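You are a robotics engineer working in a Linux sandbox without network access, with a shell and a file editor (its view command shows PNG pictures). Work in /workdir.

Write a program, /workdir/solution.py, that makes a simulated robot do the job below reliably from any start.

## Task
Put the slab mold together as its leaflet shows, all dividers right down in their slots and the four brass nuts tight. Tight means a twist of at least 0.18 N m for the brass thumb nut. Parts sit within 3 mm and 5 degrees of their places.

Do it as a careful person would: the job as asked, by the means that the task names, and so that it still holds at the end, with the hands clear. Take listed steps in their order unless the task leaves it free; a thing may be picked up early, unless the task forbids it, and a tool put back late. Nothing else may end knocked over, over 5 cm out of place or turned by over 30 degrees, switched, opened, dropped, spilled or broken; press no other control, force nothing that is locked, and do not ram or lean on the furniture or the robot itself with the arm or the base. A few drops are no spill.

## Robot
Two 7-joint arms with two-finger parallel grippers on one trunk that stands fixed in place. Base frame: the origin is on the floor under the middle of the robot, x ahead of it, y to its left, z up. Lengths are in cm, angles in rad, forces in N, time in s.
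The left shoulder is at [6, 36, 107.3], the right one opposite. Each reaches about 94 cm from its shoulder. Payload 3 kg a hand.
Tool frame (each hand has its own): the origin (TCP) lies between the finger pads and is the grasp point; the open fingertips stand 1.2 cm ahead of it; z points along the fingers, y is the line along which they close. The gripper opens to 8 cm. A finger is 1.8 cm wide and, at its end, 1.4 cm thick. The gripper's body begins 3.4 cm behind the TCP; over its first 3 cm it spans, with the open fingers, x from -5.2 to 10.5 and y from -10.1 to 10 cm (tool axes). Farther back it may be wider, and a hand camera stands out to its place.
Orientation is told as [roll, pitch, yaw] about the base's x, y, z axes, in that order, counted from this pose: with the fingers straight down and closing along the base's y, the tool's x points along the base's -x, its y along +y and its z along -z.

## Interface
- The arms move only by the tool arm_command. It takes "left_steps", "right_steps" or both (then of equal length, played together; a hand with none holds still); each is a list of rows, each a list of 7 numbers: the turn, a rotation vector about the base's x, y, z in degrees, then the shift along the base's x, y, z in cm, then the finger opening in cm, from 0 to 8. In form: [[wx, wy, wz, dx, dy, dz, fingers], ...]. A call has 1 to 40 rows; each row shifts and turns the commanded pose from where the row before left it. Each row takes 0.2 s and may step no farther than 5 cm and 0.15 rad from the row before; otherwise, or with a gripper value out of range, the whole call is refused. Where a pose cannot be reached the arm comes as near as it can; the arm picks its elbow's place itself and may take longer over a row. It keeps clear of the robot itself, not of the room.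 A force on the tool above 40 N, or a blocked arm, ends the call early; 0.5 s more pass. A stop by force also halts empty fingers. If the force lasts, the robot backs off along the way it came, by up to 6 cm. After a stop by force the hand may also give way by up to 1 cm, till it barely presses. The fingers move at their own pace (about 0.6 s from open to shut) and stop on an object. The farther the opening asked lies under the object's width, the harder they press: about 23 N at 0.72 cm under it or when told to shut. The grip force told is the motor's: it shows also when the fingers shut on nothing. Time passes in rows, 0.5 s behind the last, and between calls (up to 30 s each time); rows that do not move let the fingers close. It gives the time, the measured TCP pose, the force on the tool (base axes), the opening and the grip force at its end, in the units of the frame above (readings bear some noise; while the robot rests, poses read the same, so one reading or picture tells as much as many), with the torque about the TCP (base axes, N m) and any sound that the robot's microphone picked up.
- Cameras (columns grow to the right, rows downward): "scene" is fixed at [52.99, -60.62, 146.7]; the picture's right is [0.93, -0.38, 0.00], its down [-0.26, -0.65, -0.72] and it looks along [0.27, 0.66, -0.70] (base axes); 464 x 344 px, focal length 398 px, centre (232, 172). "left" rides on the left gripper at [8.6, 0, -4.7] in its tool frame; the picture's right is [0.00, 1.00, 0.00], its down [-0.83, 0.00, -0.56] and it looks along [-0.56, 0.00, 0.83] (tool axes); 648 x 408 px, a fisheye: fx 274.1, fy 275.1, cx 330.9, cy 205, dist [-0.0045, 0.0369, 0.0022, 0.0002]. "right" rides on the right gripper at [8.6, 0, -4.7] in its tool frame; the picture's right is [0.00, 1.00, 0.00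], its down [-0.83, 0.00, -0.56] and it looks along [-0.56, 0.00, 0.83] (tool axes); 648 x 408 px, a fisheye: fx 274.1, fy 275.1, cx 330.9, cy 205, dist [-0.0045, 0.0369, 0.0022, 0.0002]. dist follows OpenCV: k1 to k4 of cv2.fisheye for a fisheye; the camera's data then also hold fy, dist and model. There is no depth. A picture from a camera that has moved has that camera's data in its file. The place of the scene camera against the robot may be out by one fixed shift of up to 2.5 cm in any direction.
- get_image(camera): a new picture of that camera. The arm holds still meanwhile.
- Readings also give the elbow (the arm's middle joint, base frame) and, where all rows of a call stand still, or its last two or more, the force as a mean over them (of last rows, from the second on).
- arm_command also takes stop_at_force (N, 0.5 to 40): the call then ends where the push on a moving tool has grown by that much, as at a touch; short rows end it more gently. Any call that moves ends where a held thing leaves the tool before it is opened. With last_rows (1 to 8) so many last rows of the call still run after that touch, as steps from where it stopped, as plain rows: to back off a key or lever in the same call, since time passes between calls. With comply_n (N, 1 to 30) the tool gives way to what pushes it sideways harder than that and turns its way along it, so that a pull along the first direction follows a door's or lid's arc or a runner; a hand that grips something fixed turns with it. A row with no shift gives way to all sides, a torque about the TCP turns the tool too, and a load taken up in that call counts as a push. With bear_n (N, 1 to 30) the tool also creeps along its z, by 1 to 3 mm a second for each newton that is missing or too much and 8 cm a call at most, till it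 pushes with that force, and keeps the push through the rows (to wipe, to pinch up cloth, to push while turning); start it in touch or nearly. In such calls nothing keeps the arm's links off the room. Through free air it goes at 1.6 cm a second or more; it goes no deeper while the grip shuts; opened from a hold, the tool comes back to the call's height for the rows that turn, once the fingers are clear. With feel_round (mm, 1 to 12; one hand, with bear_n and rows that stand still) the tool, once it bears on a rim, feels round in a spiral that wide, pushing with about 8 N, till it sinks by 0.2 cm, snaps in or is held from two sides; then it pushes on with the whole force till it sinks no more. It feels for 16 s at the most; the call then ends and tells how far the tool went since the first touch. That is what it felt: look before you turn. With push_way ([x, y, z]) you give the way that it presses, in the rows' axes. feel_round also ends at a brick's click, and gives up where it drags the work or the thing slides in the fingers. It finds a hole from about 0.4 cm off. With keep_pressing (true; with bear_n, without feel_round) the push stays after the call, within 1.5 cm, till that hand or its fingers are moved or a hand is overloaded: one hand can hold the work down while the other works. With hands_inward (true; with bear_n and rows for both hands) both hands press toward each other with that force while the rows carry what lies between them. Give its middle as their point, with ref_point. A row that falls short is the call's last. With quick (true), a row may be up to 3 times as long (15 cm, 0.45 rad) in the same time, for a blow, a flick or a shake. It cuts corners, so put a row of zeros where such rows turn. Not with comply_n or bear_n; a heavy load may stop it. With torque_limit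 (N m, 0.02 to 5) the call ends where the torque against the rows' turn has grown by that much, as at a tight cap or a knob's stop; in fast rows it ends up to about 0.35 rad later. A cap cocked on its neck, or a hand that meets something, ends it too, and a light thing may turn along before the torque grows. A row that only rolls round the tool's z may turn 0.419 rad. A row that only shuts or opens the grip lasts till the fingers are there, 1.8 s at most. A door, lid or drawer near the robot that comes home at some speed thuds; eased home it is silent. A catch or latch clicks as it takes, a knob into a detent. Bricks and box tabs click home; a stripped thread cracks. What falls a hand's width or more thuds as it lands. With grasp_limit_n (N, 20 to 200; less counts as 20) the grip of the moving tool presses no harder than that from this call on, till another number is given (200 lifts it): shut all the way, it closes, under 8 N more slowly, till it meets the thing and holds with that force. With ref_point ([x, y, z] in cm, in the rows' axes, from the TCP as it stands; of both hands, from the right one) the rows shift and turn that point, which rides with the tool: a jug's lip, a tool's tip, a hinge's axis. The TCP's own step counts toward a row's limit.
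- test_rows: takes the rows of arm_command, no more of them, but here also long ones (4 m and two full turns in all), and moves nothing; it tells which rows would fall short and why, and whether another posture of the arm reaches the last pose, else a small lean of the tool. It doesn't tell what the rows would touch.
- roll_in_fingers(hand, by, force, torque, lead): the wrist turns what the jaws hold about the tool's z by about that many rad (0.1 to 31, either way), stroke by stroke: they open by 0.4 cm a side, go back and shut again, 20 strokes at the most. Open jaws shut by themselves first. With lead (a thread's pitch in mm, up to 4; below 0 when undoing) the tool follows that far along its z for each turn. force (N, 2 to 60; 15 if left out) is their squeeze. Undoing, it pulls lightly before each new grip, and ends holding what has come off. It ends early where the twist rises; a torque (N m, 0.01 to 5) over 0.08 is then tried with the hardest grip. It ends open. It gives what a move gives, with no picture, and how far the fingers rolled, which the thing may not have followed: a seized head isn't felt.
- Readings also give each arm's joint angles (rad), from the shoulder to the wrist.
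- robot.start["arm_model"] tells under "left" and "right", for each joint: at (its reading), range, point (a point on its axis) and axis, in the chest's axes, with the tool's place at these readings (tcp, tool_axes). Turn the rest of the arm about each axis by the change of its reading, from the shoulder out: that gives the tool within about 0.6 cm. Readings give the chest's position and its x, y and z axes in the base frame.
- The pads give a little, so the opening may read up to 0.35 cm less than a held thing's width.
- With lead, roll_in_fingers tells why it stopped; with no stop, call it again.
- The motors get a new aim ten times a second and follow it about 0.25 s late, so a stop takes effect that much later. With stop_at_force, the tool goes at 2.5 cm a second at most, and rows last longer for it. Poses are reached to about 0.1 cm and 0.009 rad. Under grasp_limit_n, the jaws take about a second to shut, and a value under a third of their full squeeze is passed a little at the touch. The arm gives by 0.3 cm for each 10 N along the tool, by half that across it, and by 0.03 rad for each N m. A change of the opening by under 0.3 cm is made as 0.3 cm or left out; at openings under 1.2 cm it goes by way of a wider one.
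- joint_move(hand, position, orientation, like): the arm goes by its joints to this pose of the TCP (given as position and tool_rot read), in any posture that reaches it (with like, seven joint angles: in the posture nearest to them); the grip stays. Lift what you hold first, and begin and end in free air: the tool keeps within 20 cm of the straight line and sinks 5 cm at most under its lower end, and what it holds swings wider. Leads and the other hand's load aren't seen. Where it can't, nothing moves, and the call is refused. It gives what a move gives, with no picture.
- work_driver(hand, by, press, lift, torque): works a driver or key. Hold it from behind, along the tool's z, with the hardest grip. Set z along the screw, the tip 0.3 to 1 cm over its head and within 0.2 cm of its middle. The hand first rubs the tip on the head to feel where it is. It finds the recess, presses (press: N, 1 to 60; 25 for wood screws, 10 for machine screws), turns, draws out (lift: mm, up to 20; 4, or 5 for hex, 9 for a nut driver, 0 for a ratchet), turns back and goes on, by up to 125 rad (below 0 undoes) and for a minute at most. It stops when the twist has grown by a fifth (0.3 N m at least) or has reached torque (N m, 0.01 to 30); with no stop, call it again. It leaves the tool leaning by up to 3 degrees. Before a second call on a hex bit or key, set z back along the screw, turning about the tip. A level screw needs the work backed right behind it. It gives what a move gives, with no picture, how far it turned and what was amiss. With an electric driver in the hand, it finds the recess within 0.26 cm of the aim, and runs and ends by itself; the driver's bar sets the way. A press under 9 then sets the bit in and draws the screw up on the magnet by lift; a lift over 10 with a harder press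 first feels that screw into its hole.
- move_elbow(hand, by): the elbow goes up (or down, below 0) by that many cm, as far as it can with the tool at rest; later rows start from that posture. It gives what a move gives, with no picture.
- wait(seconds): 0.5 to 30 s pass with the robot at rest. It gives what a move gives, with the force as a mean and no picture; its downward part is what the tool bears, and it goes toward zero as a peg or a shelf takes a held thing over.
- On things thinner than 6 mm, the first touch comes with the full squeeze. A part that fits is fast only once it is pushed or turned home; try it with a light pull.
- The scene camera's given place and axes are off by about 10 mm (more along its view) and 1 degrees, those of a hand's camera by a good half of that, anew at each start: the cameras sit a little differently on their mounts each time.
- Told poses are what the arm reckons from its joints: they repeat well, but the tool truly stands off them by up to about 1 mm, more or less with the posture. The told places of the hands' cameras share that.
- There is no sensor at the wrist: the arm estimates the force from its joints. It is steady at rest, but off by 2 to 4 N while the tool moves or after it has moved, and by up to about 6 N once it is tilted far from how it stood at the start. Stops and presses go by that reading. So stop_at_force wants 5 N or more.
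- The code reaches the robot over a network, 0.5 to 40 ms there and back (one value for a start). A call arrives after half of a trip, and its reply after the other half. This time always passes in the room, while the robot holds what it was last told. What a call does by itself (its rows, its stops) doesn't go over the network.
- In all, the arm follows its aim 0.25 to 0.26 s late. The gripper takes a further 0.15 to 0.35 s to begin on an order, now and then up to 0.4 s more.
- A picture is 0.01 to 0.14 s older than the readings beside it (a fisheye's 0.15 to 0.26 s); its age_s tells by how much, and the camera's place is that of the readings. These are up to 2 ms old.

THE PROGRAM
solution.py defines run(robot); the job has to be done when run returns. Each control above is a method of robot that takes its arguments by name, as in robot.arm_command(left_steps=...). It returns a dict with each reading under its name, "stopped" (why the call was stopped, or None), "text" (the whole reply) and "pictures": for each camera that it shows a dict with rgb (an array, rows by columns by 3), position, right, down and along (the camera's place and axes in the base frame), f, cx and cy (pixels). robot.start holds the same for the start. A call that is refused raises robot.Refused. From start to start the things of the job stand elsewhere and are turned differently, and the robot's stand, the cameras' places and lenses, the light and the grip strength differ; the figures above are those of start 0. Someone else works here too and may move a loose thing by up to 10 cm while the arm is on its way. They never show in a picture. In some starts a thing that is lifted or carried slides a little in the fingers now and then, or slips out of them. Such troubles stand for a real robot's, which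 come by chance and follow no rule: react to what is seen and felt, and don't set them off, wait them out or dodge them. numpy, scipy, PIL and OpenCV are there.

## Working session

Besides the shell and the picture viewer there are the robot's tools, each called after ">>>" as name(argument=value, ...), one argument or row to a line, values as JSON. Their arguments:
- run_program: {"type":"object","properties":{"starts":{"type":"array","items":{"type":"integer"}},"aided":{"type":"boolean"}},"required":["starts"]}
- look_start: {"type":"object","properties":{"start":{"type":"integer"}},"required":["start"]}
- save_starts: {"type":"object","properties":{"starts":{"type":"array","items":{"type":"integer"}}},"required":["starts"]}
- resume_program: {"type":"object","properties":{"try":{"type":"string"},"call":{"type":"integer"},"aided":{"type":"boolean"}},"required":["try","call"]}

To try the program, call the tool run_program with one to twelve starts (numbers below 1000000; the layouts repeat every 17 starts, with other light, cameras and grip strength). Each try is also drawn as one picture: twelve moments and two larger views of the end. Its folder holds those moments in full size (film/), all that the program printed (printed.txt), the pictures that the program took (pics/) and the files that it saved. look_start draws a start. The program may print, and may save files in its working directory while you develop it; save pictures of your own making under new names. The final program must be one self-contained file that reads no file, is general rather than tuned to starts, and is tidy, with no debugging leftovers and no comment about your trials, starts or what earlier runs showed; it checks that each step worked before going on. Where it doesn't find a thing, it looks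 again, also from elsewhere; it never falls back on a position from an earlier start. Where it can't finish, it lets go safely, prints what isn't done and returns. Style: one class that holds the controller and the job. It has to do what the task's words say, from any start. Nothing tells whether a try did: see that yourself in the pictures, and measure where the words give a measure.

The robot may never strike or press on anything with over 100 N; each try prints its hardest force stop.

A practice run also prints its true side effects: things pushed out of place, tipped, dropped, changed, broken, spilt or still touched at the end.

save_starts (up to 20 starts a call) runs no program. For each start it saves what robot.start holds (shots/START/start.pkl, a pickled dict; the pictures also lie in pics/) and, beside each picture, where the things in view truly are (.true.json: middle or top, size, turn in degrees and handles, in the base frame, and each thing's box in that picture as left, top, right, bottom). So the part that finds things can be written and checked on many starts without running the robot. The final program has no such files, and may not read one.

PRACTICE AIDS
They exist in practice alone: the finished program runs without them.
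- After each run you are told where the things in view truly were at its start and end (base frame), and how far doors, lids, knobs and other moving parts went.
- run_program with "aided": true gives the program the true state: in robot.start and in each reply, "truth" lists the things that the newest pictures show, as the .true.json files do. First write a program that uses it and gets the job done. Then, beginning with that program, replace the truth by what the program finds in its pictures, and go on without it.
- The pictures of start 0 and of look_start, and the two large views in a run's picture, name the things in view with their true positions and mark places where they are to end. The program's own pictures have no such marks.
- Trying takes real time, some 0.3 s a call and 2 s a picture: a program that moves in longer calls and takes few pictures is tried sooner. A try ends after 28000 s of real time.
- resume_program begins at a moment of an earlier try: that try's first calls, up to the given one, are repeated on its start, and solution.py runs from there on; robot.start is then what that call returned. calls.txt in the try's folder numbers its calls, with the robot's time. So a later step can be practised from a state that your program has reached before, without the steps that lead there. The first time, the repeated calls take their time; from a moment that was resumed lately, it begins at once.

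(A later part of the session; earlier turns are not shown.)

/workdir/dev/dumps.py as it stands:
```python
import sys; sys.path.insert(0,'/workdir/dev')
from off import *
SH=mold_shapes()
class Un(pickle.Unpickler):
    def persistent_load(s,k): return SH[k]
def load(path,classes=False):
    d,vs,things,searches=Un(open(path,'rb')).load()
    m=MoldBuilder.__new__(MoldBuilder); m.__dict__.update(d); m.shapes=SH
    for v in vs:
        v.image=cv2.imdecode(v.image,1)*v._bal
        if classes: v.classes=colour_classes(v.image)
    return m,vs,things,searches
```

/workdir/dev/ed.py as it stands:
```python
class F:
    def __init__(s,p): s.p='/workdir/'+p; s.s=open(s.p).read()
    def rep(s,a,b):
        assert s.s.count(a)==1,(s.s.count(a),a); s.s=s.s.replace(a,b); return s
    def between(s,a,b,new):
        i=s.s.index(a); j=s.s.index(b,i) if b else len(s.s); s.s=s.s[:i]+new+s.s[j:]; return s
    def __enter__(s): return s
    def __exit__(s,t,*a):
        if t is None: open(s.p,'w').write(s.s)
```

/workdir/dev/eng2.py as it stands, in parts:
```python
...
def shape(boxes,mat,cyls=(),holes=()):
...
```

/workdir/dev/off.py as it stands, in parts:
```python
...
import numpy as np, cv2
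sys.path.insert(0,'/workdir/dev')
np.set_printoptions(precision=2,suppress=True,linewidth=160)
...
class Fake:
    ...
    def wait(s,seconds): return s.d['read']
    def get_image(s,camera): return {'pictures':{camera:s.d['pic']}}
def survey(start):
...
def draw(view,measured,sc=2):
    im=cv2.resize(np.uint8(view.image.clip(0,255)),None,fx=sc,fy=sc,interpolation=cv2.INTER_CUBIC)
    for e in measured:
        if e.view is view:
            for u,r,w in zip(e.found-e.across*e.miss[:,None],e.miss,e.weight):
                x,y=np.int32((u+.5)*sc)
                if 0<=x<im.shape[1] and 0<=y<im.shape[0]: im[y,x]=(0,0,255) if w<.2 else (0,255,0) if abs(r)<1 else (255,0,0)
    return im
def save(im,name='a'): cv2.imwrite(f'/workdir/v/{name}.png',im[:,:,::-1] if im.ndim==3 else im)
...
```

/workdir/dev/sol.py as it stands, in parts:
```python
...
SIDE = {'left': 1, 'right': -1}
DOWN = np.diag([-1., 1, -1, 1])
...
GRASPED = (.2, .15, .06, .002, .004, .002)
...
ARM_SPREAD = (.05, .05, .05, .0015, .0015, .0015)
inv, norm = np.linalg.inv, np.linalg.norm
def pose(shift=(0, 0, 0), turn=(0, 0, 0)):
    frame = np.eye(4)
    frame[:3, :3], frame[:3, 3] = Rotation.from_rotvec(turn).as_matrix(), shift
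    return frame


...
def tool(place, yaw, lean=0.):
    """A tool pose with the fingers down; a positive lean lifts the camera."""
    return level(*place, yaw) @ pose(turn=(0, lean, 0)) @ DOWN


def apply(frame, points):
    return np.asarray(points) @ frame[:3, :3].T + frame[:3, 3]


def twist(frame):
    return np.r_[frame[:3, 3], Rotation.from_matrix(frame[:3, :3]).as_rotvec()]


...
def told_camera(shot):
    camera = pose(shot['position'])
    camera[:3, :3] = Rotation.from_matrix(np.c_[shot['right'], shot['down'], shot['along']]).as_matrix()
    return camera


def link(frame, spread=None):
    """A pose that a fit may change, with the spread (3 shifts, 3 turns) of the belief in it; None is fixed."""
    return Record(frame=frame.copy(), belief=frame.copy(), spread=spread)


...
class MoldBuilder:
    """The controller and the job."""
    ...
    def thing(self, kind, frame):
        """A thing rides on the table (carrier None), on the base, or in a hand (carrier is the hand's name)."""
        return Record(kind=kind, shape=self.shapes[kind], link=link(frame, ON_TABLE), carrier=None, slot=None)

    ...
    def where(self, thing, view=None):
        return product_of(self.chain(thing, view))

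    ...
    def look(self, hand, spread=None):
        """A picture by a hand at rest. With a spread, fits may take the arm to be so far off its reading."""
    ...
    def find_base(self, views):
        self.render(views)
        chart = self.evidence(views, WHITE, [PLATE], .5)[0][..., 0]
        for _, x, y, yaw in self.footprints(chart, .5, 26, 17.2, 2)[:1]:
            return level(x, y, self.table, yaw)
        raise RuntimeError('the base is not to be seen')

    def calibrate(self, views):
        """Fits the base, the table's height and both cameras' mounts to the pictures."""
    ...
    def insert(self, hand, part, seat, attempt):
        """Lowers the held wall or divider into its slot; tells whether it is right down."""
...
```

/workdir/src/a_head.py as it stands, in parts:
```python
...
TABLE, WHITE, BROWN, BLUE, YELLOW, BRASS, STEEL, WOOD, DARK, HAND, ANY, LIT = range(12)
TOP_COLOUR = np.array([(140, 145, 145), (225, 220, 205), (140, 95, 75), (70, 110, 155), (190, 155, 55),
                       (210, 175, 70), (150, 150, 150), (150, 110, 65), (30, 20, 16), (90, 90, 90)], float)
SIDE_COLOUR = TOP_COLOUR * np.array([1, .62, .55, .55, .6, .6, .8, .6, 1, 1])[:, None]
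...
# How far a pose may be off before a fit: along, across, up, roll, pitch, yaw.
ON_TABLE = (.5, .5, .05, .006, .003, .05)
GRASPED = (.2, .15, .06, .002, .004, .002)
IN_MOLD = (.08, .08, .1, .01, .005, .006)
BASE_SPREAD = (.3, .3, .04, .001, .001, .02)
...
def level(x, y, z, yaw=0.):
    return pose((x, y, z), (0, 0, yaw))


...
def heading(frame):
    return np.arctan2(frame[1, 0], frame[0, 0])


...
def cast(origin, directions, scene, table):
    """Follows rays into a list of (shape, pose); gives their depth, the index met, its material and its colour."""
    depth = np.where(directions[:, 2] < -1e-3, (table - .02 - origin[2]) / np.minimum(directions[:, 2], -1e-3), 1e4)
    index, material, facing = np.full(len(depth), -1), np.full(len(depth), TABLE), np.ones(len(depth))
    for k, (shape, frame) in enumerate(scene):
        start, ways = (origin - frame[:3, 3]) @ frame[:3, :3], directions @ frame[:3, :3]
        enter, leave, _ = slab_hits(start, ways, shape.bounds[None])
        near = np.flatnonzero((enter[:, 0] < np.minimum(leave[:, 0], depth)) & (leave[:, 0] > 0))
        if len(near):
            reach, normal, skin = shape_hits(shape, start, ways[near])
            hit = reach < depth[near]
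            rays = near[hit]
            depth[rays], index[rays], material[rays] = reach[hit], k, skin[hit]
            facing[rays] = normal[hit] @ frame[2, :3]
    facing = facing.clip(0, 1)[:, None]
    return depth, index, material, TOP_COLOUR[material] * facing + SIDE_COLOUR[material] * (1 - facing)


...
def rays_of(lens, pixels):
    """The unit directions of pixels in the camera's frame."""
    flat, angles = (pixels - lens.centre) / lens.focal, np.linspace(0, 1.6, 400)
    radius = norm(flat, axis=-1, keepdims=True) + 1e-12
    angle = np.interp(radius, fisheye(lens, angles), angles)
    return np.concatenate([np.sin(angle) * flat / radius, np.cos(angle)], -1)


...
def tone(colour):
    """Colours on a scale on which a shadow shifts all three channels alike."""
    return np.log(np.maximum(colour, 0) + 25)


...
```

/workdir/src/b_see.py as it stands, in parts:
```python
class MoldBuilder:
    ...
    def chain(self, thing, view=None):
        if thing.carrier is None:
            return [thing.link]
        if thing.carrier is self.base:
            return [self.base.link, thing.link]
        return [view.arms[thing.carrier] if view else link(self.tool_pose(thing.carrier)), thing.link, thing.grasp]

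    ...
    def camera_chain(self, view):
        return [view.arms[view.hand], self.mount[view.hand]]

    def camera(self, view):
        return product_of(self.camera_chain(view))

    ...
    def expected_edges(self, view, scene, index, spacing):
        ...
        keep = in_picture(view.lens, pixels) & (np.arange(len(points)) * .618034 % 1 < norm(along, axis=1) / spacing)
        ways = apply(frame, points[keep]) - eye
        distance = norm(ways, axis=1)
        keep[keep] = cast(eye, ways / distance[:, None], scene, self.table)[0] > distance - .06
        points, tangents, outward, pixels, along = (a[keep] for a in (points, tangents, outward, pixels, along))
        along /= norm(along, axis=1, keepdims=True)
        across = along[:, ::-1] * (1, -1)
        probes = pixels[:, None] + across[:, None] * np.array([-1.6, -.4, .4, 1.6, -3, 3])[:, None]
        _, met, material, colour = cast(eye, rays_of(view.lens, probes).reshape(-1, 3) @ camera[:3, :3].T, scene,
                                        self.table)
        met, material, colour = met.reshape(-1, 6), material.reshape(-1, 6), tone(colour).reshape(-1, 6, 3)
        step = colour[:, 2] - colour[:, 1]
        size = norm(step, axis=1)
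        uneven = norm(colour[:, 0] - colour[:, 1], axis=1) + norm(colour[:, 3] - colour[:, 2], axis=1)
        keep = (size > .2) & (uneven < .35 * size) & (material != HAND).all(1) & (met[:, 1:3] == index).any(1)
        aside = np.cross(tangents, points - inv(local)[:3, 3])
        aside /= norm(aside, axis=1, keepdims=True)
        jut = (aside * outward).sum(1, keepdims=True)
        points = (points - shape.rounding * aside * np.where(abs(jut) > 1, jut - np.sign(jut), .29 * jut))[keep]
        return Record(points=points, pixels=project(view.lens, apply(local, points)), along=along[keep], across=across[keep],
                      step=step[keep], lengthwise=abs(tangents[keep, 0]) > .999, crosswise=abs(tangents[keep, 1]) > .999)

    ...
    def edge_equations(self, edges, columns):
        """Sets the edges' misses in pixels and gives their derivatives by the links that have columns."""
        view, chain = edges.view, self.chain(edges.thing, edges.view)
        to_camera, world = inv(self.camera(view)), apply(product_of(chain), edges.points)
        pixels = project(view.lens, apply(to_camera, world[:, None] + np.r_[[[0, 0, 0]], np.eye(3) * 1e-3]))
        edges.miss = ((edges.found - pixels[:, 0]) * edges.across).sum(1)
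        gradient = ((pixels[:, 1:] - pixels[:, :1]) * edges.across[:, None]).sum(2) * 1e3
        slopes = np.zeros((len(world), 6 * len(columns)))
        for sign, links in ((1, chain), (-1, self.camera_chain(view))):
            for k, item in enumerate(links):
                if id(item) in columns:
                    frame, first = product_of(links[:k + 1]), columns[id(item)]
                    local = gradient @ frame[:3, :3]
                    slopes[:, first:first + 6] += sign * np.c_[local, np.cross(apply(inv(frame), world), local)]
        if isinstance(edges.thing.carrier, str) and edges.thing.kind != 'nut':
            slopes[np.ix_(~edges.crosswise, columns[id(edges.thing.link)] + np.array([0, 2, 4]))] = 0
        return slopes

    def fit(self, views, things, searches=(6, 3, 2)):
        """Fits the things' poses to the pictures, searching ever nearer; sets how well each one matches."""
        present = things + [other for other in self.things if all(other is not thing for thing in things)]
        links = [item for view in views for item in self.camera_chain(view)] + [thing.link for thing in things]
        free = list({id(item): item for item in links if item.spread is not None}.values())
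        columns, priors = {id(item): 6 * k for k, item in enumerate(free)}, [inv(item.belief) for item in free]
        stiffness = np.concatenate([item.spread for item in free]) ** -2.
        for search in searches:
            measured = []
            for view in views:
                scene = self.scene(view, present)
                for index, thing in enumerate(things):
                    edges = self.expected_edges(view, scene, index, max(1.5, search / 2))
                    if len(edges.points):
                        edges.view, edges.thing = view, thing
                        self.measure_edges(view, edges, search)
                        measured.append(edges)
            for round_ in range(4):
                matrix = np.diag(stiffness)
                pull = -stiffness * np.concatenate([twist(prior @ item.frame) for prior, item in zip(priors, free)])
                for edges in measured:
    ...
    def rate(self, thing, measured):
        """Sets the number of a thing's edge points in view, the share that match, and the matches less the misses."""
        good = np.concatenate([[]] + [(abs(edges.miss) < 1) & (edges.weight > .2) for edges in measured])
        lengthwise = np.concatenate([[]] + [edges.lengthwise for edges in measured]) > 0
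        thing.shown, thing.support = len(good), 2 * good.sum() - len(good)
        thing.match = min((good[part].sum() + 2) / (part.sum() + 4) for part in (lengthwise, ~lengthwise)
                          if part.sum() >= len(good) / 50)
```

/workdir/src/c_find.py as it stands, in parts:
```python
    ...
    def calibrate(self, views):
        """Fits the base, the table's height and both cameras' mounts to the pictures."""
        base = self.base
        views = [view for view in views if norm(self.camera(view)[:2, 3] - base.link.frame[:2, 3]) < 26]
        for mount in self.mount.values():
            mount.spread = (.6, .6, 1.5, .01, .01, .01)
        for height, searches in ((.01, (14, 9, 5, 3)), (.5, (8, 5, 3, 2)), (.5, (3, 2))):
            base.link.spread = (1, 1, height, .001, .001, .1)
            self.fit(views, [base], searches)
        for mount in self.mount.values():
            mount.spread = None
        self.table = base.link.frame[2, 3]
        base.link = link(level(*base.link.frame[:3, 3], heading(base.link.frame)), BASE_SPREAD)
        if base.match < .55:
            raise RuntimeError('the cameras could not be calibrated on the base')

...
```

```bash
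cd /workdir && export OMP_NUM_THREADS=1; cat >> dev/off.py <<'E'
def shot_of(f):
    d=json.load(open(f)); d={k:np.array(v) if isinstance(v,list) else v for k,v in d.items()}
    d['rgb']=cv2.imread(f[:-5]+'.png')[:,:,::-1].copy(); return d
def replay(run,count):
    """survey views of a run, from its pictures"""
    r=Fake(0); st=r.start
    mount={h:inv(pose(st[h+'_position'],Rotation.from_euler('xyz',st[h+'_tool_rot']).as_rotvec())@DOWN)@told_camera(st['pictures'][h]) for h in SIDE}
    def read(h,T): return {h+'_position':T[:3,3],h+'_tool_rot':Rotation.from_matrix((T@DOWN)[:3,:3]).as_euler('xyz'),h+'_grip_width':8.}
    for h in SIDE:
        st['pictures'][h]=shot_of(f'/workdir/runs/{run}/pics/000_{h}.json'); st.update(read(h,told_camera(st['pictures'][h])@inv(mount[h])))
    m=MoldBuilder(r); V=[]
    for f in sorted(glob.glob(f'/workdir/runs/{run}/pics/*.json'),key=lambda f:int(f.split('/')[-1].split('_')[0]))[3:3+count]:
        h=f[:-5].split('_')[-1]; o='left' if h=='right' else 'right'; s=shot_of(f)
        r.d={'pic':s,'read':{**read(h,told_camera(s)@inv(mount[h])),**read(o,tool((62,46*SIDE[o],98),0))}}
        V.append(m.look(h,ARM_SPREAD))
    return m,V
E
cat > dev/t_cal.py <<'E'
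import sys; sys.path.insert(0,'/workdir/dev')
from off import *
for s in sys.argv[1:]:
    n=sum(1 for l in open(f'/workdir/runs/{s}/calls.txt').read().split('\n')[:101] if 'get_image' in l)
    m,V=replay(s,n); m.base=m.thing('base',m.find_base(V)); m.things=[m.base]
    fit=m.fit
    def f(views,things,searches):
        r=fit(views,things,searches); print('  ',len(views),''.join(v.hand[0] for v in views),twist(m.base.link.frame)[:3],'%.2f'%m.base.match,*[twist(inv(m.mount[h].belief)@m.mount[h].frame)*[1,1,1,100,100,100] for h in SIDE]); return r
    m.fit=f; print(s,n); m.calibrate(V)
E
python dev/t_cal.py 016_start35 016_start42 016_start43
```

```text
016_start35 26
   16 rrrrllllllllllrr [79.95 17.19 73.99] 0.66 [ 0.32 -0.24 -0.9  -1.67  1.17 -0.33] [-0.27 -0.33  1.53 -0.31 -0.49  0.57]
   16 rrrrllllllllllrr [80.2  17.02 73.22] 0.73 [ 0.51 -0.24 -0.3  -0.67  1.33 -0.43] [-0.17 -0.57  2.24 -0.23 -0.22  0.39]
   16 rrrrllllllllllrr [80.2  16.97 73.28] 0.73 [ 0.6  -0.19 -0.41 -0.51  1.21 -0.51] [-0.17 -0.52  2.18 -0.15 -0.17  0.34]
016_start42 26
   19 rrrrrrlllllllllrrrr [79.99  6.86 74.  ] 0.81 [ 0.29  0.68 -0.04  0.21 -0.42  1.05] [ 0.2   0.23  1.03 -0.31  0.58  0.94]
   19 rrrrrrlllllllllrrrr [80.01  6.86 73.93] 0.80 [ 0.29  0.65  0.03  0.19 -0.42  1.  ] [ 0.22  0.21  1.1  -0.29  0.51  0.91]
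   19 rrrrrrlllllllllrrrr [80.01  6.86 73.93] 0.79 [ 0.29  0.65  0.02  0.19 -0.42  1.  ] [ 0.22  0.21  1.1  -0.29  0.49  0.91]
016_start43 26
   19 rrrrrrlllllllllrrrr [79.95  6.89 74.  ] 0.84 [ 0.49 -0.24  0.95 -0.33 -0.77  0.69] [-0.46 -0.08  0.64 -0.61  0.95  0.07]
   19 rrrrrrlllllllllrrrr [79.96  6.89 73.96] 0.84 [ 0.49 -0.26  0.99 -0.34 -0.77  0.68] [-0.46 -0.1   0.68 -0.63  0.95  0.07]
   19 rrrrrrlllllllllrrrr [79.96  6.89 73.96] 0.84 [ 0.49 -0.26  0.99 -0.34 -0.77  0.68] [-0.46 -0.1   0.68 -0.63  0.95  0.06]
```

```bash
cd /workdir && export OMP_NUM_THREADS=1; cat > dev/t_cal2.py <<'E'
import sys; sys.path.insert(0,'/workdir/dev')
from off import *
s=sys.argv[1]
m,V=replay(s,26); m.base=m.thing('base',m.find_base(V)); m.things=[m.base]
fit=m.fit; K={}
def f(views,things,searches):
    K['v']=views; K['m']=fit(views,things,searches)
m.fit=f; m.calibrate(V)
for v in K['v']:
    e=[e for e in K['m'] if e.view is v][0]
    print(v.hand,v.arms[v.hand].frame[:3,3],len(e.miss),'%.2f'%((abs(e.miss)<1)&(e.weight>.2)).mean(),twist(inv(v.arms[v.hand].belief)@v.arms[v.hand].frame)*[1,1,1,100,100,100])
ims=[draw(v,K['m'],1) for v in K['v']][-9:]
save(np.vstack([np.hstack(ims[k:k+3]) for k in (0,3,6)]))
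E
python dev/t_cal2.py 016_start35
```

```text
right [62.98 -4.04 94.02] 355 0.89 [-0.05 -0.02 -0.03  0.07 -0.1   0.01]
right [63.02  7.02 94.01] 486 0.88 [-0.03 -0.05 -0.05  0.04 -0.12  0.  ]
right [80.07  7.01 94.02] 698 0.90 [-0.01 -0.01 -0.   -0.03 -0.03  0.04]
right [80.04 -3.96 94.03] 645 0.85 [-0.02 -0.04 -0.02 -0.07  0.07 -0.03]
left [63.06 32.04 94.07] 574 0.95 [ 0.06 -0.09 -0.    0.13  0.15 -0.  ]
left [63.03 20.06 94.07] 491 0.95 [ 0.05 -0.1  -0.04  0.13  0.12 -0.  ]
left [62.99  7.02 94.03] 594 0.90 [ 0.03 -0.04 -0.06  0.16  0.12 -0.01]
left [80.05  7.08 94.11] 521 0.93 [ 0.09 -0.1  -0.05  0.04  0.09 -0.03]
left [80.08 20.04 94.09] 596 0.92 [ 0.11 -0.08  0.    0.16  0.09  0.  ]
left [80.06 32.02 94.03] 557 0.90 [ 0.14 -0.09 -0.02  0.24  0.12  0.1 ]
left [74.23 21.46 90.97] 688 0.47 [-0.93  0.18  0.07 -0.22 -0.94  0.2 ]
left [71.76 22.5  90.74] 726 0.63 [ 0.39 -0.01  0.19 -0.37 -0.24 -0.02]
left [67.99 22.77 91.05] 547 0.82 [ 0.02  0.26 -0.08 -0.23  0.33 -0.2 ]
left [71.9  22.54 91.08] 634 0.89 [ 0.03  0.08 -0.   -0.04  0.15 -0.07]
right [72.07  0.27 90.87] 639 0.88 [ 0.08  0.02  0.06  0.03  0.11 -0.07]
right [72.16  0.19 90.86] 404 0.92 [ 0.04  0.1   0.04 -0.05  0.06  0.05]
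```

View /workdir/v/a.png

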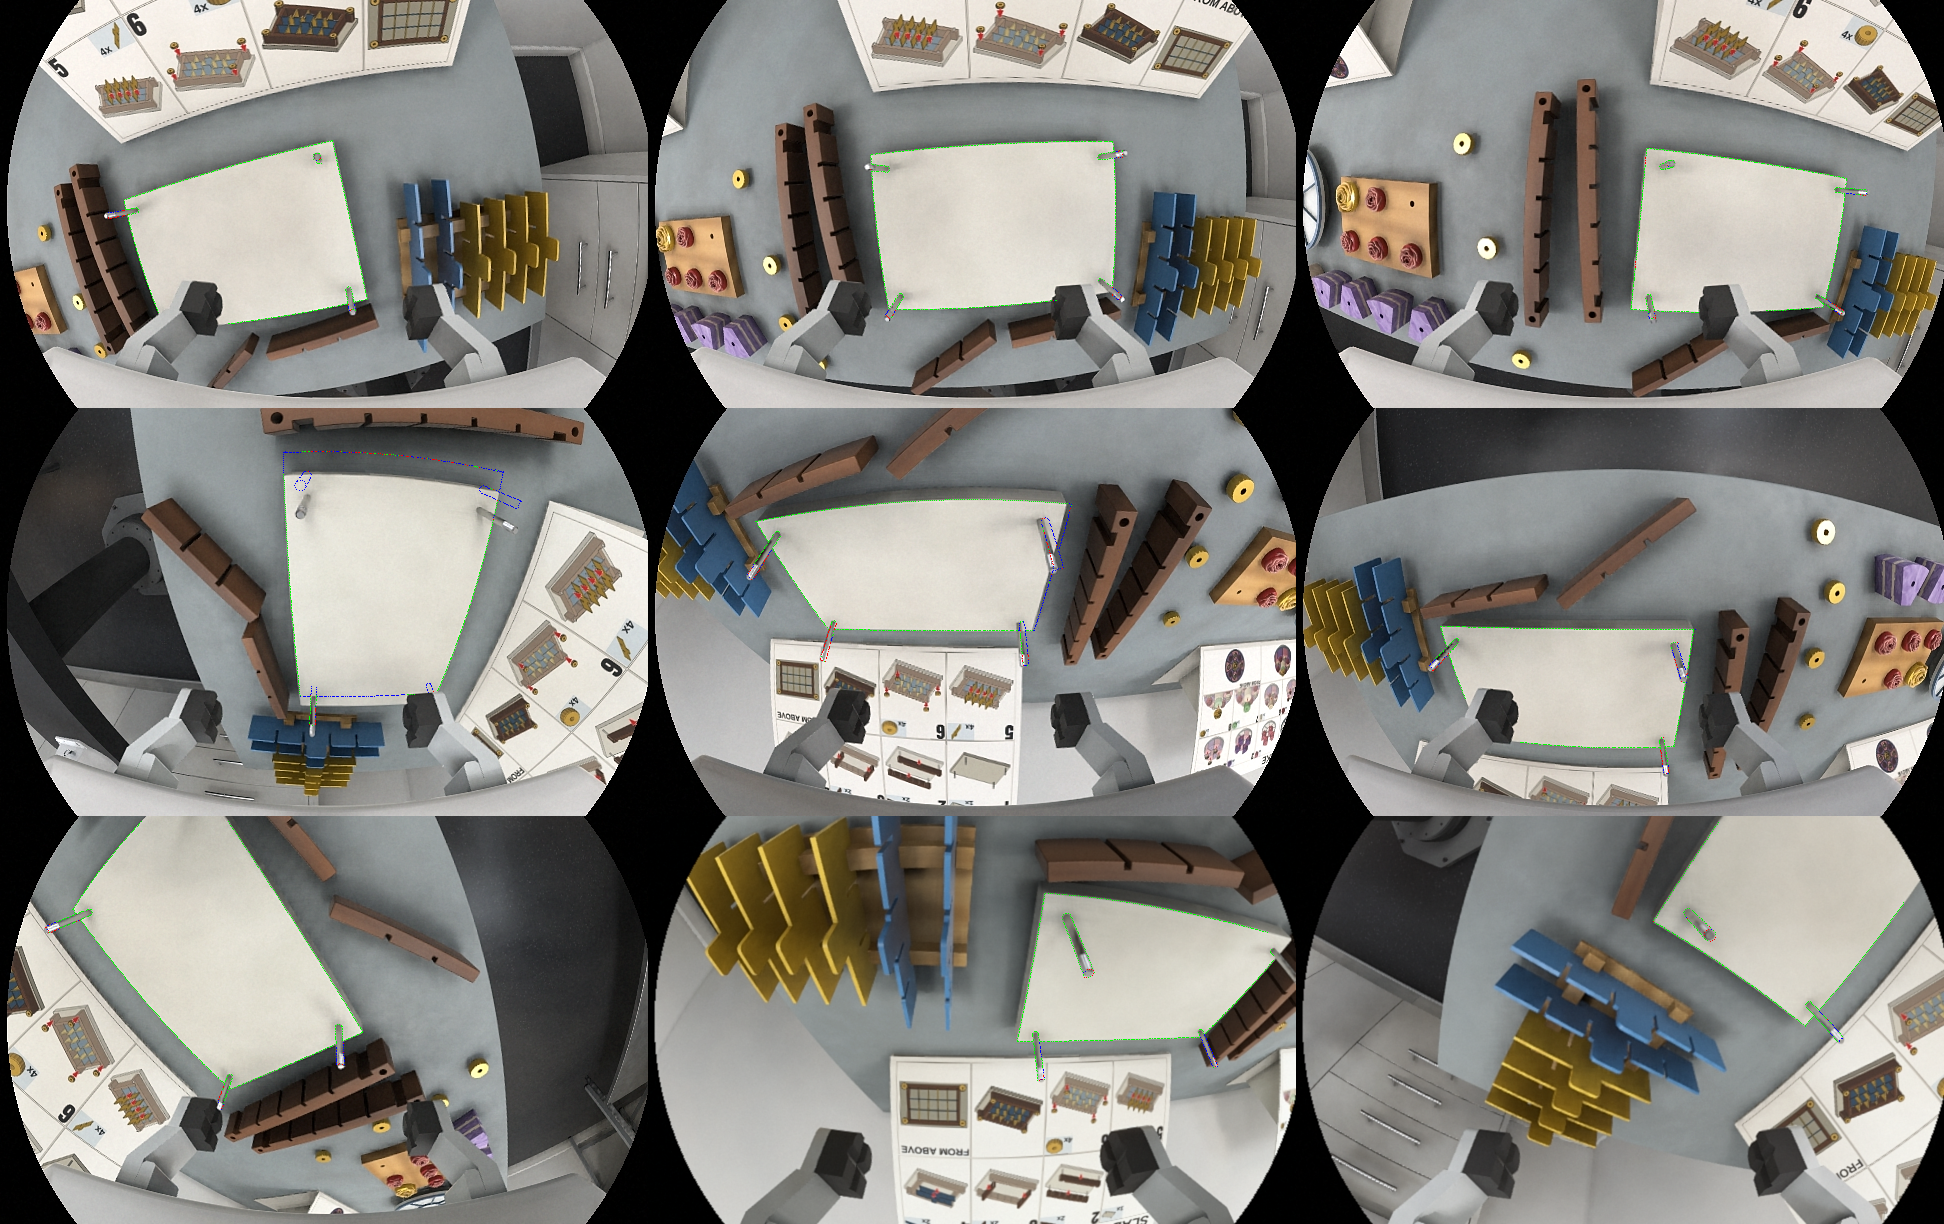

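```bash
cd /workdir && ls runs/016_start22/fit | sort -n | tr '\n' ' ' | cut -c1-600; python - <<'E'
from PIL import Image
fs=['runs/016_start22/fit/357_right.jpg','runs/016_start22/fit/368_right.jpg','runs/016_start43/fit/366_right.jpg','runs/016_start43/fit/565_right.jpg','runs/016_start43/fit/574_right.jpg','runs/016_start43/fit/717_right.jpg']
W=Image.new('RGB',(300*6,816))
for k,f in enumerate(fs): W.paste(Image.open('/workdir/'+f).crop((500,0,800,816)),(300*k,0))
W.save('/workdir/v/a.png')
E
```

```text
108_left.jpg 112_left.jpg 119_left.jpg 124_left.jpg 127_left.jpg 130_left.jpg 154_left.jpg 158_left.jpg 165_left.jpg 177_left.jpg 181_left.jpg 188_left.jpg 198_left.jpg 202_left.jpg 211_left.jpg 217_left.jpg 221_left.jpg 228_left.jpg 233_left.jpg 236_left.jpg 239_left.jpg 267_left.jpg 271_left.jpg 278_left.jpg 283_left.jpg 286_left.jpg 289_left.jpg 307_left.jpg 311_left.jpg 318_left.jpg 323_left.jpg 326_left.jpg 329_left.jpg 346_right.jpg 350_right.jpg 357_right.jpg 362_right.jpg 365_right.jpg 368_right.jpg 382_right.jpg 387_right.jpg 390_right.jpg 393_right.jpg 407_right.jpg 412_right.jpg 415
```

View /workdir/v/a.png

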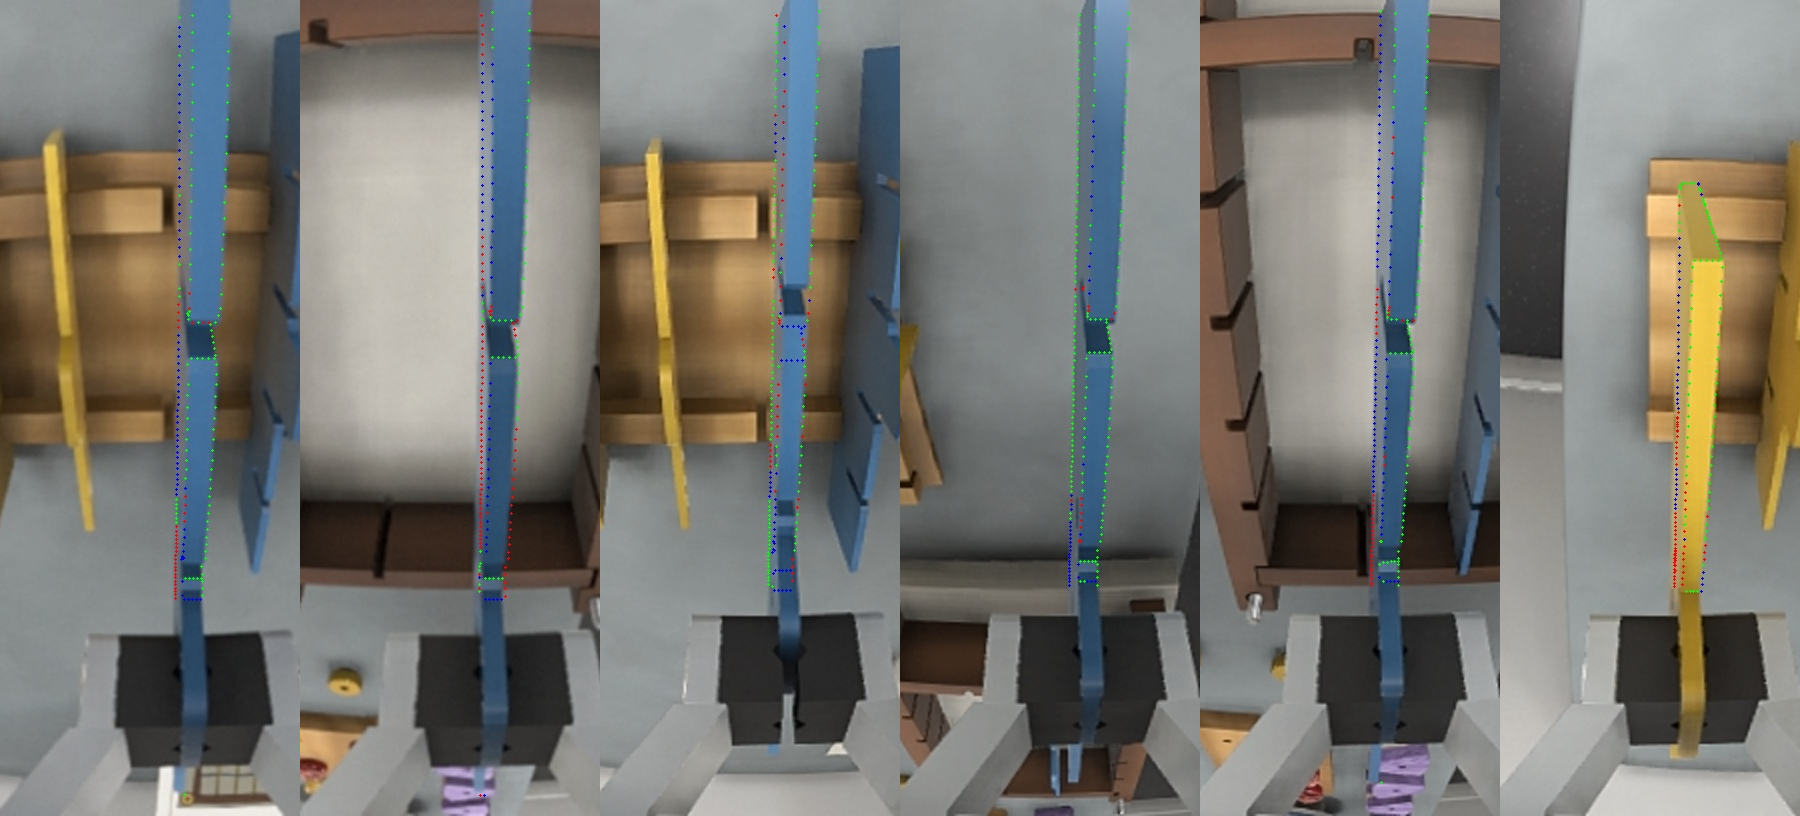

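```bash
cd /workdir && export OMP_NUM_THREADS=1; cp -r src src_v2
python - <<'E'
import sys; sys.path.insert(0,'dev')
from ed import F
with F('src/a_head.py') as f:
    f.rep('''    """Follows rays into a list of (shape, pose); gives their depth, the index met, its material and its colour."""''',
          '''    """Follows rays into a list of (shape, pose); gives their depth, the index met, its material and its normal."""''')
    f.rep('''index, material, facing = np.full(len(depth), -1), np.full(len(depth), TABLE), np.ones(len(depth))''',
          '''index, material = np.full(len(depth), -1), np.full(len(depth), TABLE)
    normals = np.tile((0, 0, 1.), (len(depth), 1))''')
    f.rep('''            facing[rays] = normal[hit] @ frame[2, :3]
    facing = facing.clip(0, 1)[:, None]
    return depth, index, material, TOP_COLOUR[material] * facing + SIDE_COLOUR[material] * (1 - facing)
''','''            normals[rays] = normal[hit] @ frame[:3, :3].T
    return depth, index, material, normals
''')
    f.rep('GRASPED = (.2, .15, .06, .002, .004, .002)','GRASPED = (.3, .1, .06, .002, .004, .002)')
    f.rep('ON_TABLE = (.5, .5, .05, .006, .003, .05)','ON_TABLE = (.5, .5, .05, .006, .003, .05)\nIN_HOLDER = (.5, .5, .05, .06, .003, .05)\nANYHOW = (.5, .5, .5, .15, .15, .15)')
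with F('src/b_see.py') as f:
    f.rep('''        _, met, material, colour = cast(eye, rays_of(view.lens, probes).reshape(-1, 3) @ camera[:3, :3].T, scene,
                                        self.table)
        met, material, colour = met.reshape(-1, 6), material.reshape(-1, 6), tone(colour).reshape(-1, 6, 3)
''','''        rays = rays_of(view.lens, probes).reshape(-1, 3) @ camera[:3, :3].T
        _, met, material, normals = cast(eye, rays, scene, self.table)
        upward, grazing = normals[:, 2:].clip(0, 1), (abs((normals * rays).sum(1)) < .12) & (met >= 0)
        colour = tone(TOP_COLOUR[material] * upward + SIDE_COLOUR[material] * (1 - upward)).reshape(-1, 6, 3)
        met, material, grazing = (a.reshape(-1, 6) for a in (met, material, grazing))
''')
    f.rep('''        keep = (size > .2) & (uneven < .35 * size) & (material != HAND).all(1) & (met[:, 1:3] == index).any(1)
''','''        keep = ((size > .2) & (uneven < .35 * size) & (material != HAND).all(1) & (met[:, 1:3] == index).any(1)
                & ~grazing[:, 1:3].any(1))
''')
    f.between('''        """Fits the things' poses to the pictures, searching''','''            measured = []
''','''        """Fits the things' poses to the pictures, searching ever nearer; sets how well each one matches.

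        A pose that is known much better than the width of a search is held fixed in it.
        """
        present = things + [other for other in self.things if all(other is not thing for thing in things)]
        links = [item for view in views for item in self.camera_chain(view)] + [thing.link for thing in things]
        for search in searches:
            free = list({id(item): item for item in links
                         if item.spread is not None and 40 * max(item.spread[:3]) >= search}.values())
            columns, priors = {id(item): 6 * k for k, item in enumerate(free)}, [inv(item.belief) for item in free]
            stiffness = np.concatenate([item.spread for item in free]) ** -2.
''')
    f.rep('''            if thing.carrier is None:
                thing.link.belief = level(*thing.link.frame[:2, 3], thing.link.belief[2, 3], heading(thing.link.frame))
''','''            if thing.carrier is None:
                thing.link.belief = pose(np.r_[(thing.link.frame - thing.link.belief)[:2, 3], 0]) @ thing.link.belief
''')
    f.between('''        """Sets the number of a thing's edge points in view''',None,'''        """Sets the number of a thing's edge points in view, the share that match, and the matches less the misses."""
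        good = np.concatenate([[]] + [(abs(edges.miss) < 1) & (edges.weight > .2) for edges in measured])
        lengthwise, crosswise = (np.concatenate([[]] + [getattr(edges, way) for edges in measured]) > 0
                                 for way in ('lengthwise', 'crosswise'))
        thing.shown, thing.support = len(good), 2 * good.sum() - len(good)
        groups = (lengthwise, crosswise) if self.edge_on(thing) else (lengthwise, ~lengthwise)
        thing.match = min((good[group].sum() + 2) / (group.sum() + 4) for group in groups
                          if group.sum() >= len(good) / 50)

    @staticmethod
    def edge_on(thing):
        """Whether a part is held by its faces, so that only its crosswise edges tell where it sits in their plane."""
        return isinstance(thing.carrier, str) and thing.kind != 'nut' and abs(thing.grasp.frame[1, 1]) > .9

''')
    f.rep("if isinstance(edges.thing.carrier, str) and edges.thing.kind != 'nut':","if self.edge_on(edges.thing):")
with F('src/c_find.py') as f:
    f.rep("((.01, (14, 9, 5, 3)), (.5, (8, 5, 3, 2)), (.5, (3, 2)))","((.01, (20, 14, 9)), (.5, (8, 5, 3, 2, 2)))")
E
python dev/t_cal.py $(cd runs; ls -d 016_*) | grep -v "^016" | awk 'NR%2==0'
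```

```text
   18 rrrrrrllllllllrrrr [80.01  6.93 73.94] 0.81 [ 0.41  0.06  0.63 -0.54  0.08  0.69] [ 0.56  0.29 -0.76 -0.75 -0.34  0.41]
   18 rrrrrrllllllllrrrr [80.06  6.85 73.94] 0.80 [-0.09  0.16 -0.42 -0.23  0.4   0.27] [-0.37 -0.26  1.07 -0.5  -0.36  0.62]
   18 rrrrrrllllllllrrrr [79.94  6.87 73.97] 0.81 [-0.27 -0.46  0.29 -0.26  0.64  0.62] [ 0.43 -0.18  0.57  0.3   0.51  0.11]
   18 rrrrrrllllllllrrrr [80.09  6.81 74.02] 0.81 [ 0.04  0.03  1.36 -0.07 -1.57 -0.62] [-0.22  0.21 -1.02 -0.23  1.14 -0.46]
   18 rrrrrrllllllllrrrr [79.98  6.81 73.97] 0.80 [-0.03 -0.31  0.6   1.7  -0.17  0.35] [ 0.29  0.14 -0.03  0.4   0.04  0.02]
   19 rrrrrrlllllllllrrrr [79.96  6.87 73.89] 0.81 [-0.23  0.08 -0.27  0.73 -0.04  0.17] [-0.06  0.58  0.56 -0.25  0.02  0.51]
   16 rrrrllllllllllrr [80.05 16.8  73.94] 0.83 [ 0.74 -0.04 -1.14 -0.34  1.07 -0.54] [-0.17 -0.15  1.58 -0.02 -0.17  0.4 ]
   19 rrrrrrlllllllllrrrr [80.07  6.76 73.98] 0.81 [ 0.68 -0.38  1.04  0.36  0.25 -0.35] [-0.02  0.14 -0.41  0.71  0.76 -0.17]
   19 rrrrrrlllllllllrrrr [80.    6.89 73.98] 0.81 [ 0.28  0.66 -0.03  0.15 -0.37  0.78] [ 0.28  0.25  1.05 -0.19  0.48  0.7 ]
   19 rrrrrrlllllllllrrrr [79.95  6.89 73.98] 0.83 [ 0.5  -0.25  0.97 -0.34 -0.78  0.67] [-0.46 -0.1   0.65 -0.65  0.96  0.05]
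   19 rrrrrrlllllllllrrrr [79.98  6.84 73.92] 0.79 [-0.17  0.28 -0.39  0.72 -0.64 -0.72] [ 0.72  0.43  2.11  0.58  0.35 -0.6 ]
   18 rrrrrrllllllllrrrr [79.97  6.83 73.96] 0.82 [-0.61  0.08  0.62 -0.61 -0.98  1.38] [-0.32 -0.27  1.56 -0.62  1.15  0.43]
```

```bash
cd /workdir && export OMP_NUM_THREADS=1; cat >> dev/dumps.py <<'E'
TN = {'long': 'long mold', 'short': 'short mold', 'blue': 'long div', 'yellow': 'cross div', 'nut': 'nut', 'base': 'mold base', 'holder': 'holder'}
def terr(m,p,view=None):
    c = apply(m.where(p,view), p.shape.bounds.mean(0)); ts = [t for t in m._truth if TN[p.kind] in t['name']]
    return c-min(ts, key=lambda t: norm(c - t['centre']))['centre'] if ts else np.full(3,np.nan)
E
cat > dev/t_held.py <<'E'
import sys; sys.path.insert(0,'/workdir/dev')
from dumps import *
for d in sorted(glob.glob('/workdir/runs/016_start*'))[int(sys.argv[1])::2]:
    out=[]
    for f in sorted(glob.glob(d+'/dump/*.pkl')):
        if not isinstance(Un(open(f,'rb')).load()[2][0].carrier,str): continue
        m,vs,things,searches=load(f); p=things[0]
        if p.kind=='nut': continue
        p.link=link(np.eye(4),GRASPED)
        ms=m.fit(vs,things,(12,6,3,2)); good=np.concatenate([(abs(e.miss)<1)&(e.weight>.2) for e in ms]); cw=np.concatenate([e.crosswise for e in ms]); lw=np.concatenate([e.lengthwise for e in ms])
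        out.append('%s%s %.0f c%d/%d l%d/%d %s'%(p.kind[0],f[-8:-4],100*p.match,good[cw].sum(),cw.sum(),good[lw].sum(),lw.sum(),' '.join('%.0f'%x for x in twist(p.link.frame)[:3]*100)))
    print(d[-2:],' | '.join(out))
E
python dev/t_held.py 0 > /tmp/o0 & python dev/t_held.py 1 > /tmp/o1; wait; cat /tmp/o0 /tmp/o1
```

```text
19 
24 l0125 76 c92/106 l30/38 7 10 2 | l0148 62 c51/65 l56/89 1 12 -13 | l0159 62 c41/65 l82/90 2 10 -13 | s0182 80 c59/72 l49/51 7 10 -8 | s0205 93 c38/39 l0/0 -8 11 -10 | l0247 66 c57/76 l59/88 1 10 -26 | l0258 54 c54/77 l47/86 2 10 -25 | s0291 79 c54/67 l44/46 -7 10 -8 | s0302 75 c52/68 l61/63 -7 10 -8 | s0332 71 c52/72 l43/48 13 -7 -2 | s0343 76 c56/72 l42/46 13 -6 -3 | b0372 71 c15/20 l42/44 4 -7 12 | b0383 54 c11/20 l42/44 4 -7 12 | b0490 67 c14/20 l42/45 4 -7 9 | b0501 62 c13/20 l42/45 5 -7 9 | y0536 71 c8/10 l41/42 -2 -7 3 | y0545 74 c12/15 l38/42 -2 -7 3 | y0584 82 c17/17 l35/41 -8 -7 2 | y0593 74 c12/15 l35/42 -9 -7 3 | y0636 63 c10/15 l40/40 -6 -8 2 | y0645 63 c10/15 l36/40 -6 -8 1 | y0736 89 c15/15 l41/43 3 -7 14 | y0745 63 c10/15 l39/42 5 -7 5
32 l0119 70 c48/58 l54/76 0 -3 9 | l0130 59 c34/57 l55/76 2 -2 8 | s0167 68 c54/67 l30/43 1 -2 19 | s0193 53 c51/56 l7/13 -5 -4 -14 | l0236 53 c42/58 l38/71 -8 -5 -17 | l0247 54 c41/59 l38/70 -7 -3 -17 | s0290 79 c54/67 l44/47 20 -3 12 | s0301 80 c55/67 l37/40 20 -3 11 | s0333 79 c57/71 l55/65 3 -4 -11 | s0344 76 c56/72 l60/68 3 -5 -11 | b0377 74 c18/23 l54/55 -12 -5 -5 | b0388 48 c11/23 l53/56 -18 -5 -1 | b0433 85 c21/23 l55/56 1 -5 -2 | b0444 89 c22/23 l53/56 1 -5 -3 | y0485 84 c13/13 l34/39 1 -6 -5 | y0494 86 c17/18 l38/38 1 -6 -4 | y0537 74 c16/17 l29/38 -4 -6 -4
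35 l0119 64 c55/85 l69/89 -10 -17 -10 | l0130 65 c50/76 l79/94 -8 -14 -12 | s0171 77 c72/86 l28/35 0 -14 -9 | s0194 75 c60/63 l19/24 2 -15 15 | l0234 72 c58/79 l104/122 5 -15 -5 | l0245 72 c56/76 l87/100 5 -15 -3 | s0272 78 c60/76 l33/41 -4 -15 1 | s0283 81 c53/64 l37/43 -5 -15 2 | s0312 76 c66/86 l39/44 -5 -15 -1 | s0323 77 c67/86 l44/51 -5 -14 -2 | b0350 91 c29/30 l50/50 -4 -16 6 | b0361 68 c19/27 l50/50 -3 -15 5
42 l0119 71 c55/76 l101/117 -11 0 -6 | l0130 65 c51/77 l92/116 -11 0 -7 | s0175 75 c68/88 l60/79 -3 -0 -14 | s0201 67 c27/39 l0/0 -12 10 -14 | l0244 75 c69/91 l98/109 -11 0 8 | l0255 55 c59/90 l61/110 -14 -0 11 | s0296 83 c74/88 l80/81 -9 0 -5 | s0307 75 c54/71 l68/75 -9 0 -7 | s0349 69 c57/71 l39/55 8 9 -8 | s0360 76 c55/71 l42/49 8 9 -8 | b0398 71 c15/20 l40/42 -2 9 -2 | b0409 62 c13/20 l39/42 -8 9 3 | b0442 46 c9/20 l38/42 -6 9 3 | b0453 50 c10/20 l38/42 -7 9 4 | y0486 63 c10/15 l24/26 2 8 -2 | y0495 84 c14/15 l39/39 2 8 -3 | y0528 63 c10/15 l34/37 -6 9 -11 | y0537 79 c13/15 l35/38 -7 8 -10 | y0560 58 c9/15 l37/38 -3 8 -10 | y0569 63 c10/15 l37/37 -5 7 -1 | y0594 79 c13/15 l41/42 2 8 3
44 l0119 75 c59/77 l93/120 15 3 -9 | l0130 70 c55/77 l107/121 16 3 -9 | s0157 81 c72/87 l63/73 6 3 -2 | s0182 73 c51/52 l9/11 6 3 -11
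22 l0119 67 c72/82 l76/113 -11 2 -11 | l0130 61 c53/86 l107/114 -10 -0 -10 | s0165 82 c73/87 l68/76 4 1 -9 | s0188 93 c53/54 l39/40 -9 -1 2 | l0228 69 c60/86 l112/118 -10 0 -7 | l0239 69 c60/86 l107/118 -10 -0 -5 | s0278 81 c72/87 l68/76 -2 -0 -3 | s0289 84 c74/87 l61/66 -2 -0 -4 | s0318 81 c71/86 l69/72 -14 -0 -12 | s0329 70 c70/86 l48/67 -15 -0 -12 | b0357 54 c12/22 l44/46 0 10 8 | b0368 62 c14/22 l43/45 3 10 6 | b0382 65 c15/22 l45/45 -8 14 8 | b0393 65 c15/22 l43/45 -9 14 8 | b0407 65 c15/22 l45/45 -12 14 4 | b0418 50 c11/22 l42/44 -12 14 4 | b0573 68 c15/21 l43/45 8 9 7 | b0584 8 c5/16 l2/46 -30 13 -2
28 l0119 69 c36/49 l36/51 -2 -1 -8 | l0130 67 c33/48 l53/62 -4 -2 -8 | s0169 43 c57/63 l11/26 -3 -2 -21 | l0209 62 c36/49 l40/64 -11 -2 -8 | l0220 62 c34/49 l39/62 -9 -2 -8 | s0243 80 c58/71 l34/37 -4 -2 -13 | s0254 66 c58/70 l23/34 -3 -3 -13 | s0294 79 c54/67 l66/79 1 -11 -1 | s0305 69 c53/66 l43/61 -0 -12 0 | b0334 52 c10/19 l47/50 6 -10 3 | b0345 67 c14/20 l46/50 6 -10 2 | b0378 76 c20/25 l48/48 3 -10 -5 | b0389 72 c19/25 l46/48 3 -11 -3 | y0428 58 c9/15 l38/39 0 -9 2 | y0437 63 c10/15 l39/40 -1 -8 4 | y0485 42 c6/15 l35/38 21 -12 1 | y0494 63 c10/15 l38/38 18 -12 6 | y0529 63 c10/15 l37/37 -14 -11 6 | y0538 63 c10/15 l32/32 -14 -11 5
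34 l0119 86 c71/81 l74/84 6 3 -8 | l0130 71 c61/85 l95/107 12 2 -11 | s0155 80 c58/71 l68/72 10 2 -16 | s0180 78 c42/50 l5/5 2 2 -11 | l0222 68 c51/74 l74/100 -23 3 -20 | l0233 65 c52/73 l65/99 -23 2 -19 | s0281 82 c73/87 l69/72 8 2 -7 | s0292 82 c73/87 l66/70 7 2 -8 | s0337 80 c70/86 l61/67 9 2 -2 | s0348 83 c73/86 l58/61 9 3 -1 | b0372 90 c26/27 l86/87 -2 -2 8 | b0383 61 c17/27 l78/78 4 -2 2 | b0430 65 c18/27 l86/86 5 -2 4 | b0441 61 c17/27 l84/84 7 -2 1 | y0470 62 c11/17 l70/70 -4 -2 4 | y0479 90 c16/16 l69/69 -5 -2 7 | y0514 71 c13/17 l68/68 -3 -2 -7 | y0523 90 c16/16 l68/68 -4 -2 -6 | y0564 76 c14/17 l70/70 -1 -2 1 | y0573 90 c17/17 l69/69 -1 -2 1 | y0606 86 c16/17 l68/68 -9 -2 -4 | y0615 62 c11/17 l67/67 -9 -2 -3
38 l0119 62 c39/47 l37/59 -4 -2 2 | l0130 73 c35/47 l55/60 -7 -2 3 | s0169 58 c55/69 l24/41 15 1 -13 | s0258 68 c49/63 l59/86 3 -1 -9 | l0302 76 c37/47 l51/58 -6 -1 -12 | l0313 67 c32/47 l40/43 -7 -2 -11 | s0361 50 c57/70 l6/12 0 0 -3 | s0372 74 c57/69 l18/23 0 -0 -4 | s0393 54 c56/68 l11/20 -2 0 -8 | s0402 79 c56/69 l20/21 -3 0 -8 | b0442 81 c24/28 l102/102 -2 3 11 | b0453 66 c19/28 l102/102 -2 3 11 | b0503 73 c25/33 l100/100 -0 3 21 | b0514 69 c23/32 l97/99 -0 4 21 | y0539 88 c13/13 l70/70 3 3 21 | y0548 91 c18/18 l59/59 3 3 19 | y0591 70 c14/19 l68/68 -13 4 5 | y0600 68 c13/18 l67/67 -14 4 6 | y0625 78 c16/19 l66/66 -16 4 -3
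43 l0119 85 c43/49 l63/71 -3 -3 0 | l0130 57 c38/49 l37/65 -5 -1 -0 | s0180 73 c53/71 l30/39 15 -0 -9 | l0222 70 c33/46 l61/75 -4 -1 2 | l0233 73 c33/44 l74/75 -4 -2 3 | s0260 80 c58/71 l27/32 -8 -1 -6 | s0271 80 c58/71 l32/36 -8 0 -6 | s0299 86 c30/33 l0/0 -5 10 15 | s0324 65 c59/72 l29/44 21 12 -8 | s0335 59 c57/72 l27/45 21 8 -8 | b0366 8 c0/21 l40/47 1 -2 0 | b0377 16 c2/21 l40/46 16 -2 1 | b0416 48 c10/21 l44/44 5 11 -9 | b0425 52 c11/21 l42/44 7 10 -13 | b0513 52 c11/21 l45/46 2 10 -1 | b0524 64 c14/21 l44/45 4 10 -3 | b0565 72 c16/21 l45/46 1 9 17 | b0574 72 c16/21 l44/46 1 9 16 | b0586 64 c14/21 l46/46 1 9 9 | b0595 72 c16/21 l45/46 1 9 9 | b0607 68 c15/21 l45/46 -3 9 8 | b0616 76 c17/21 l42/44 -5 9 10 | y0717 89 c15/15 l39/39 3 10 -5 | y0726 89 c15/15 l39/39 3 10 -5 | y0842 84 c14/15 l39/39 -4 11 -3 | y0851 84 c14/15 l38/39 -3 10 -4
48 l0117 61 c85/98 l23/37 6 -0 -19 | l0212 55 c43/44 l35/63 6 -1 -11 | l0223 87 c41/45 l58/65 2 -2 -10 | s0262 65 c51/66 l33/50 6 -2 11
```

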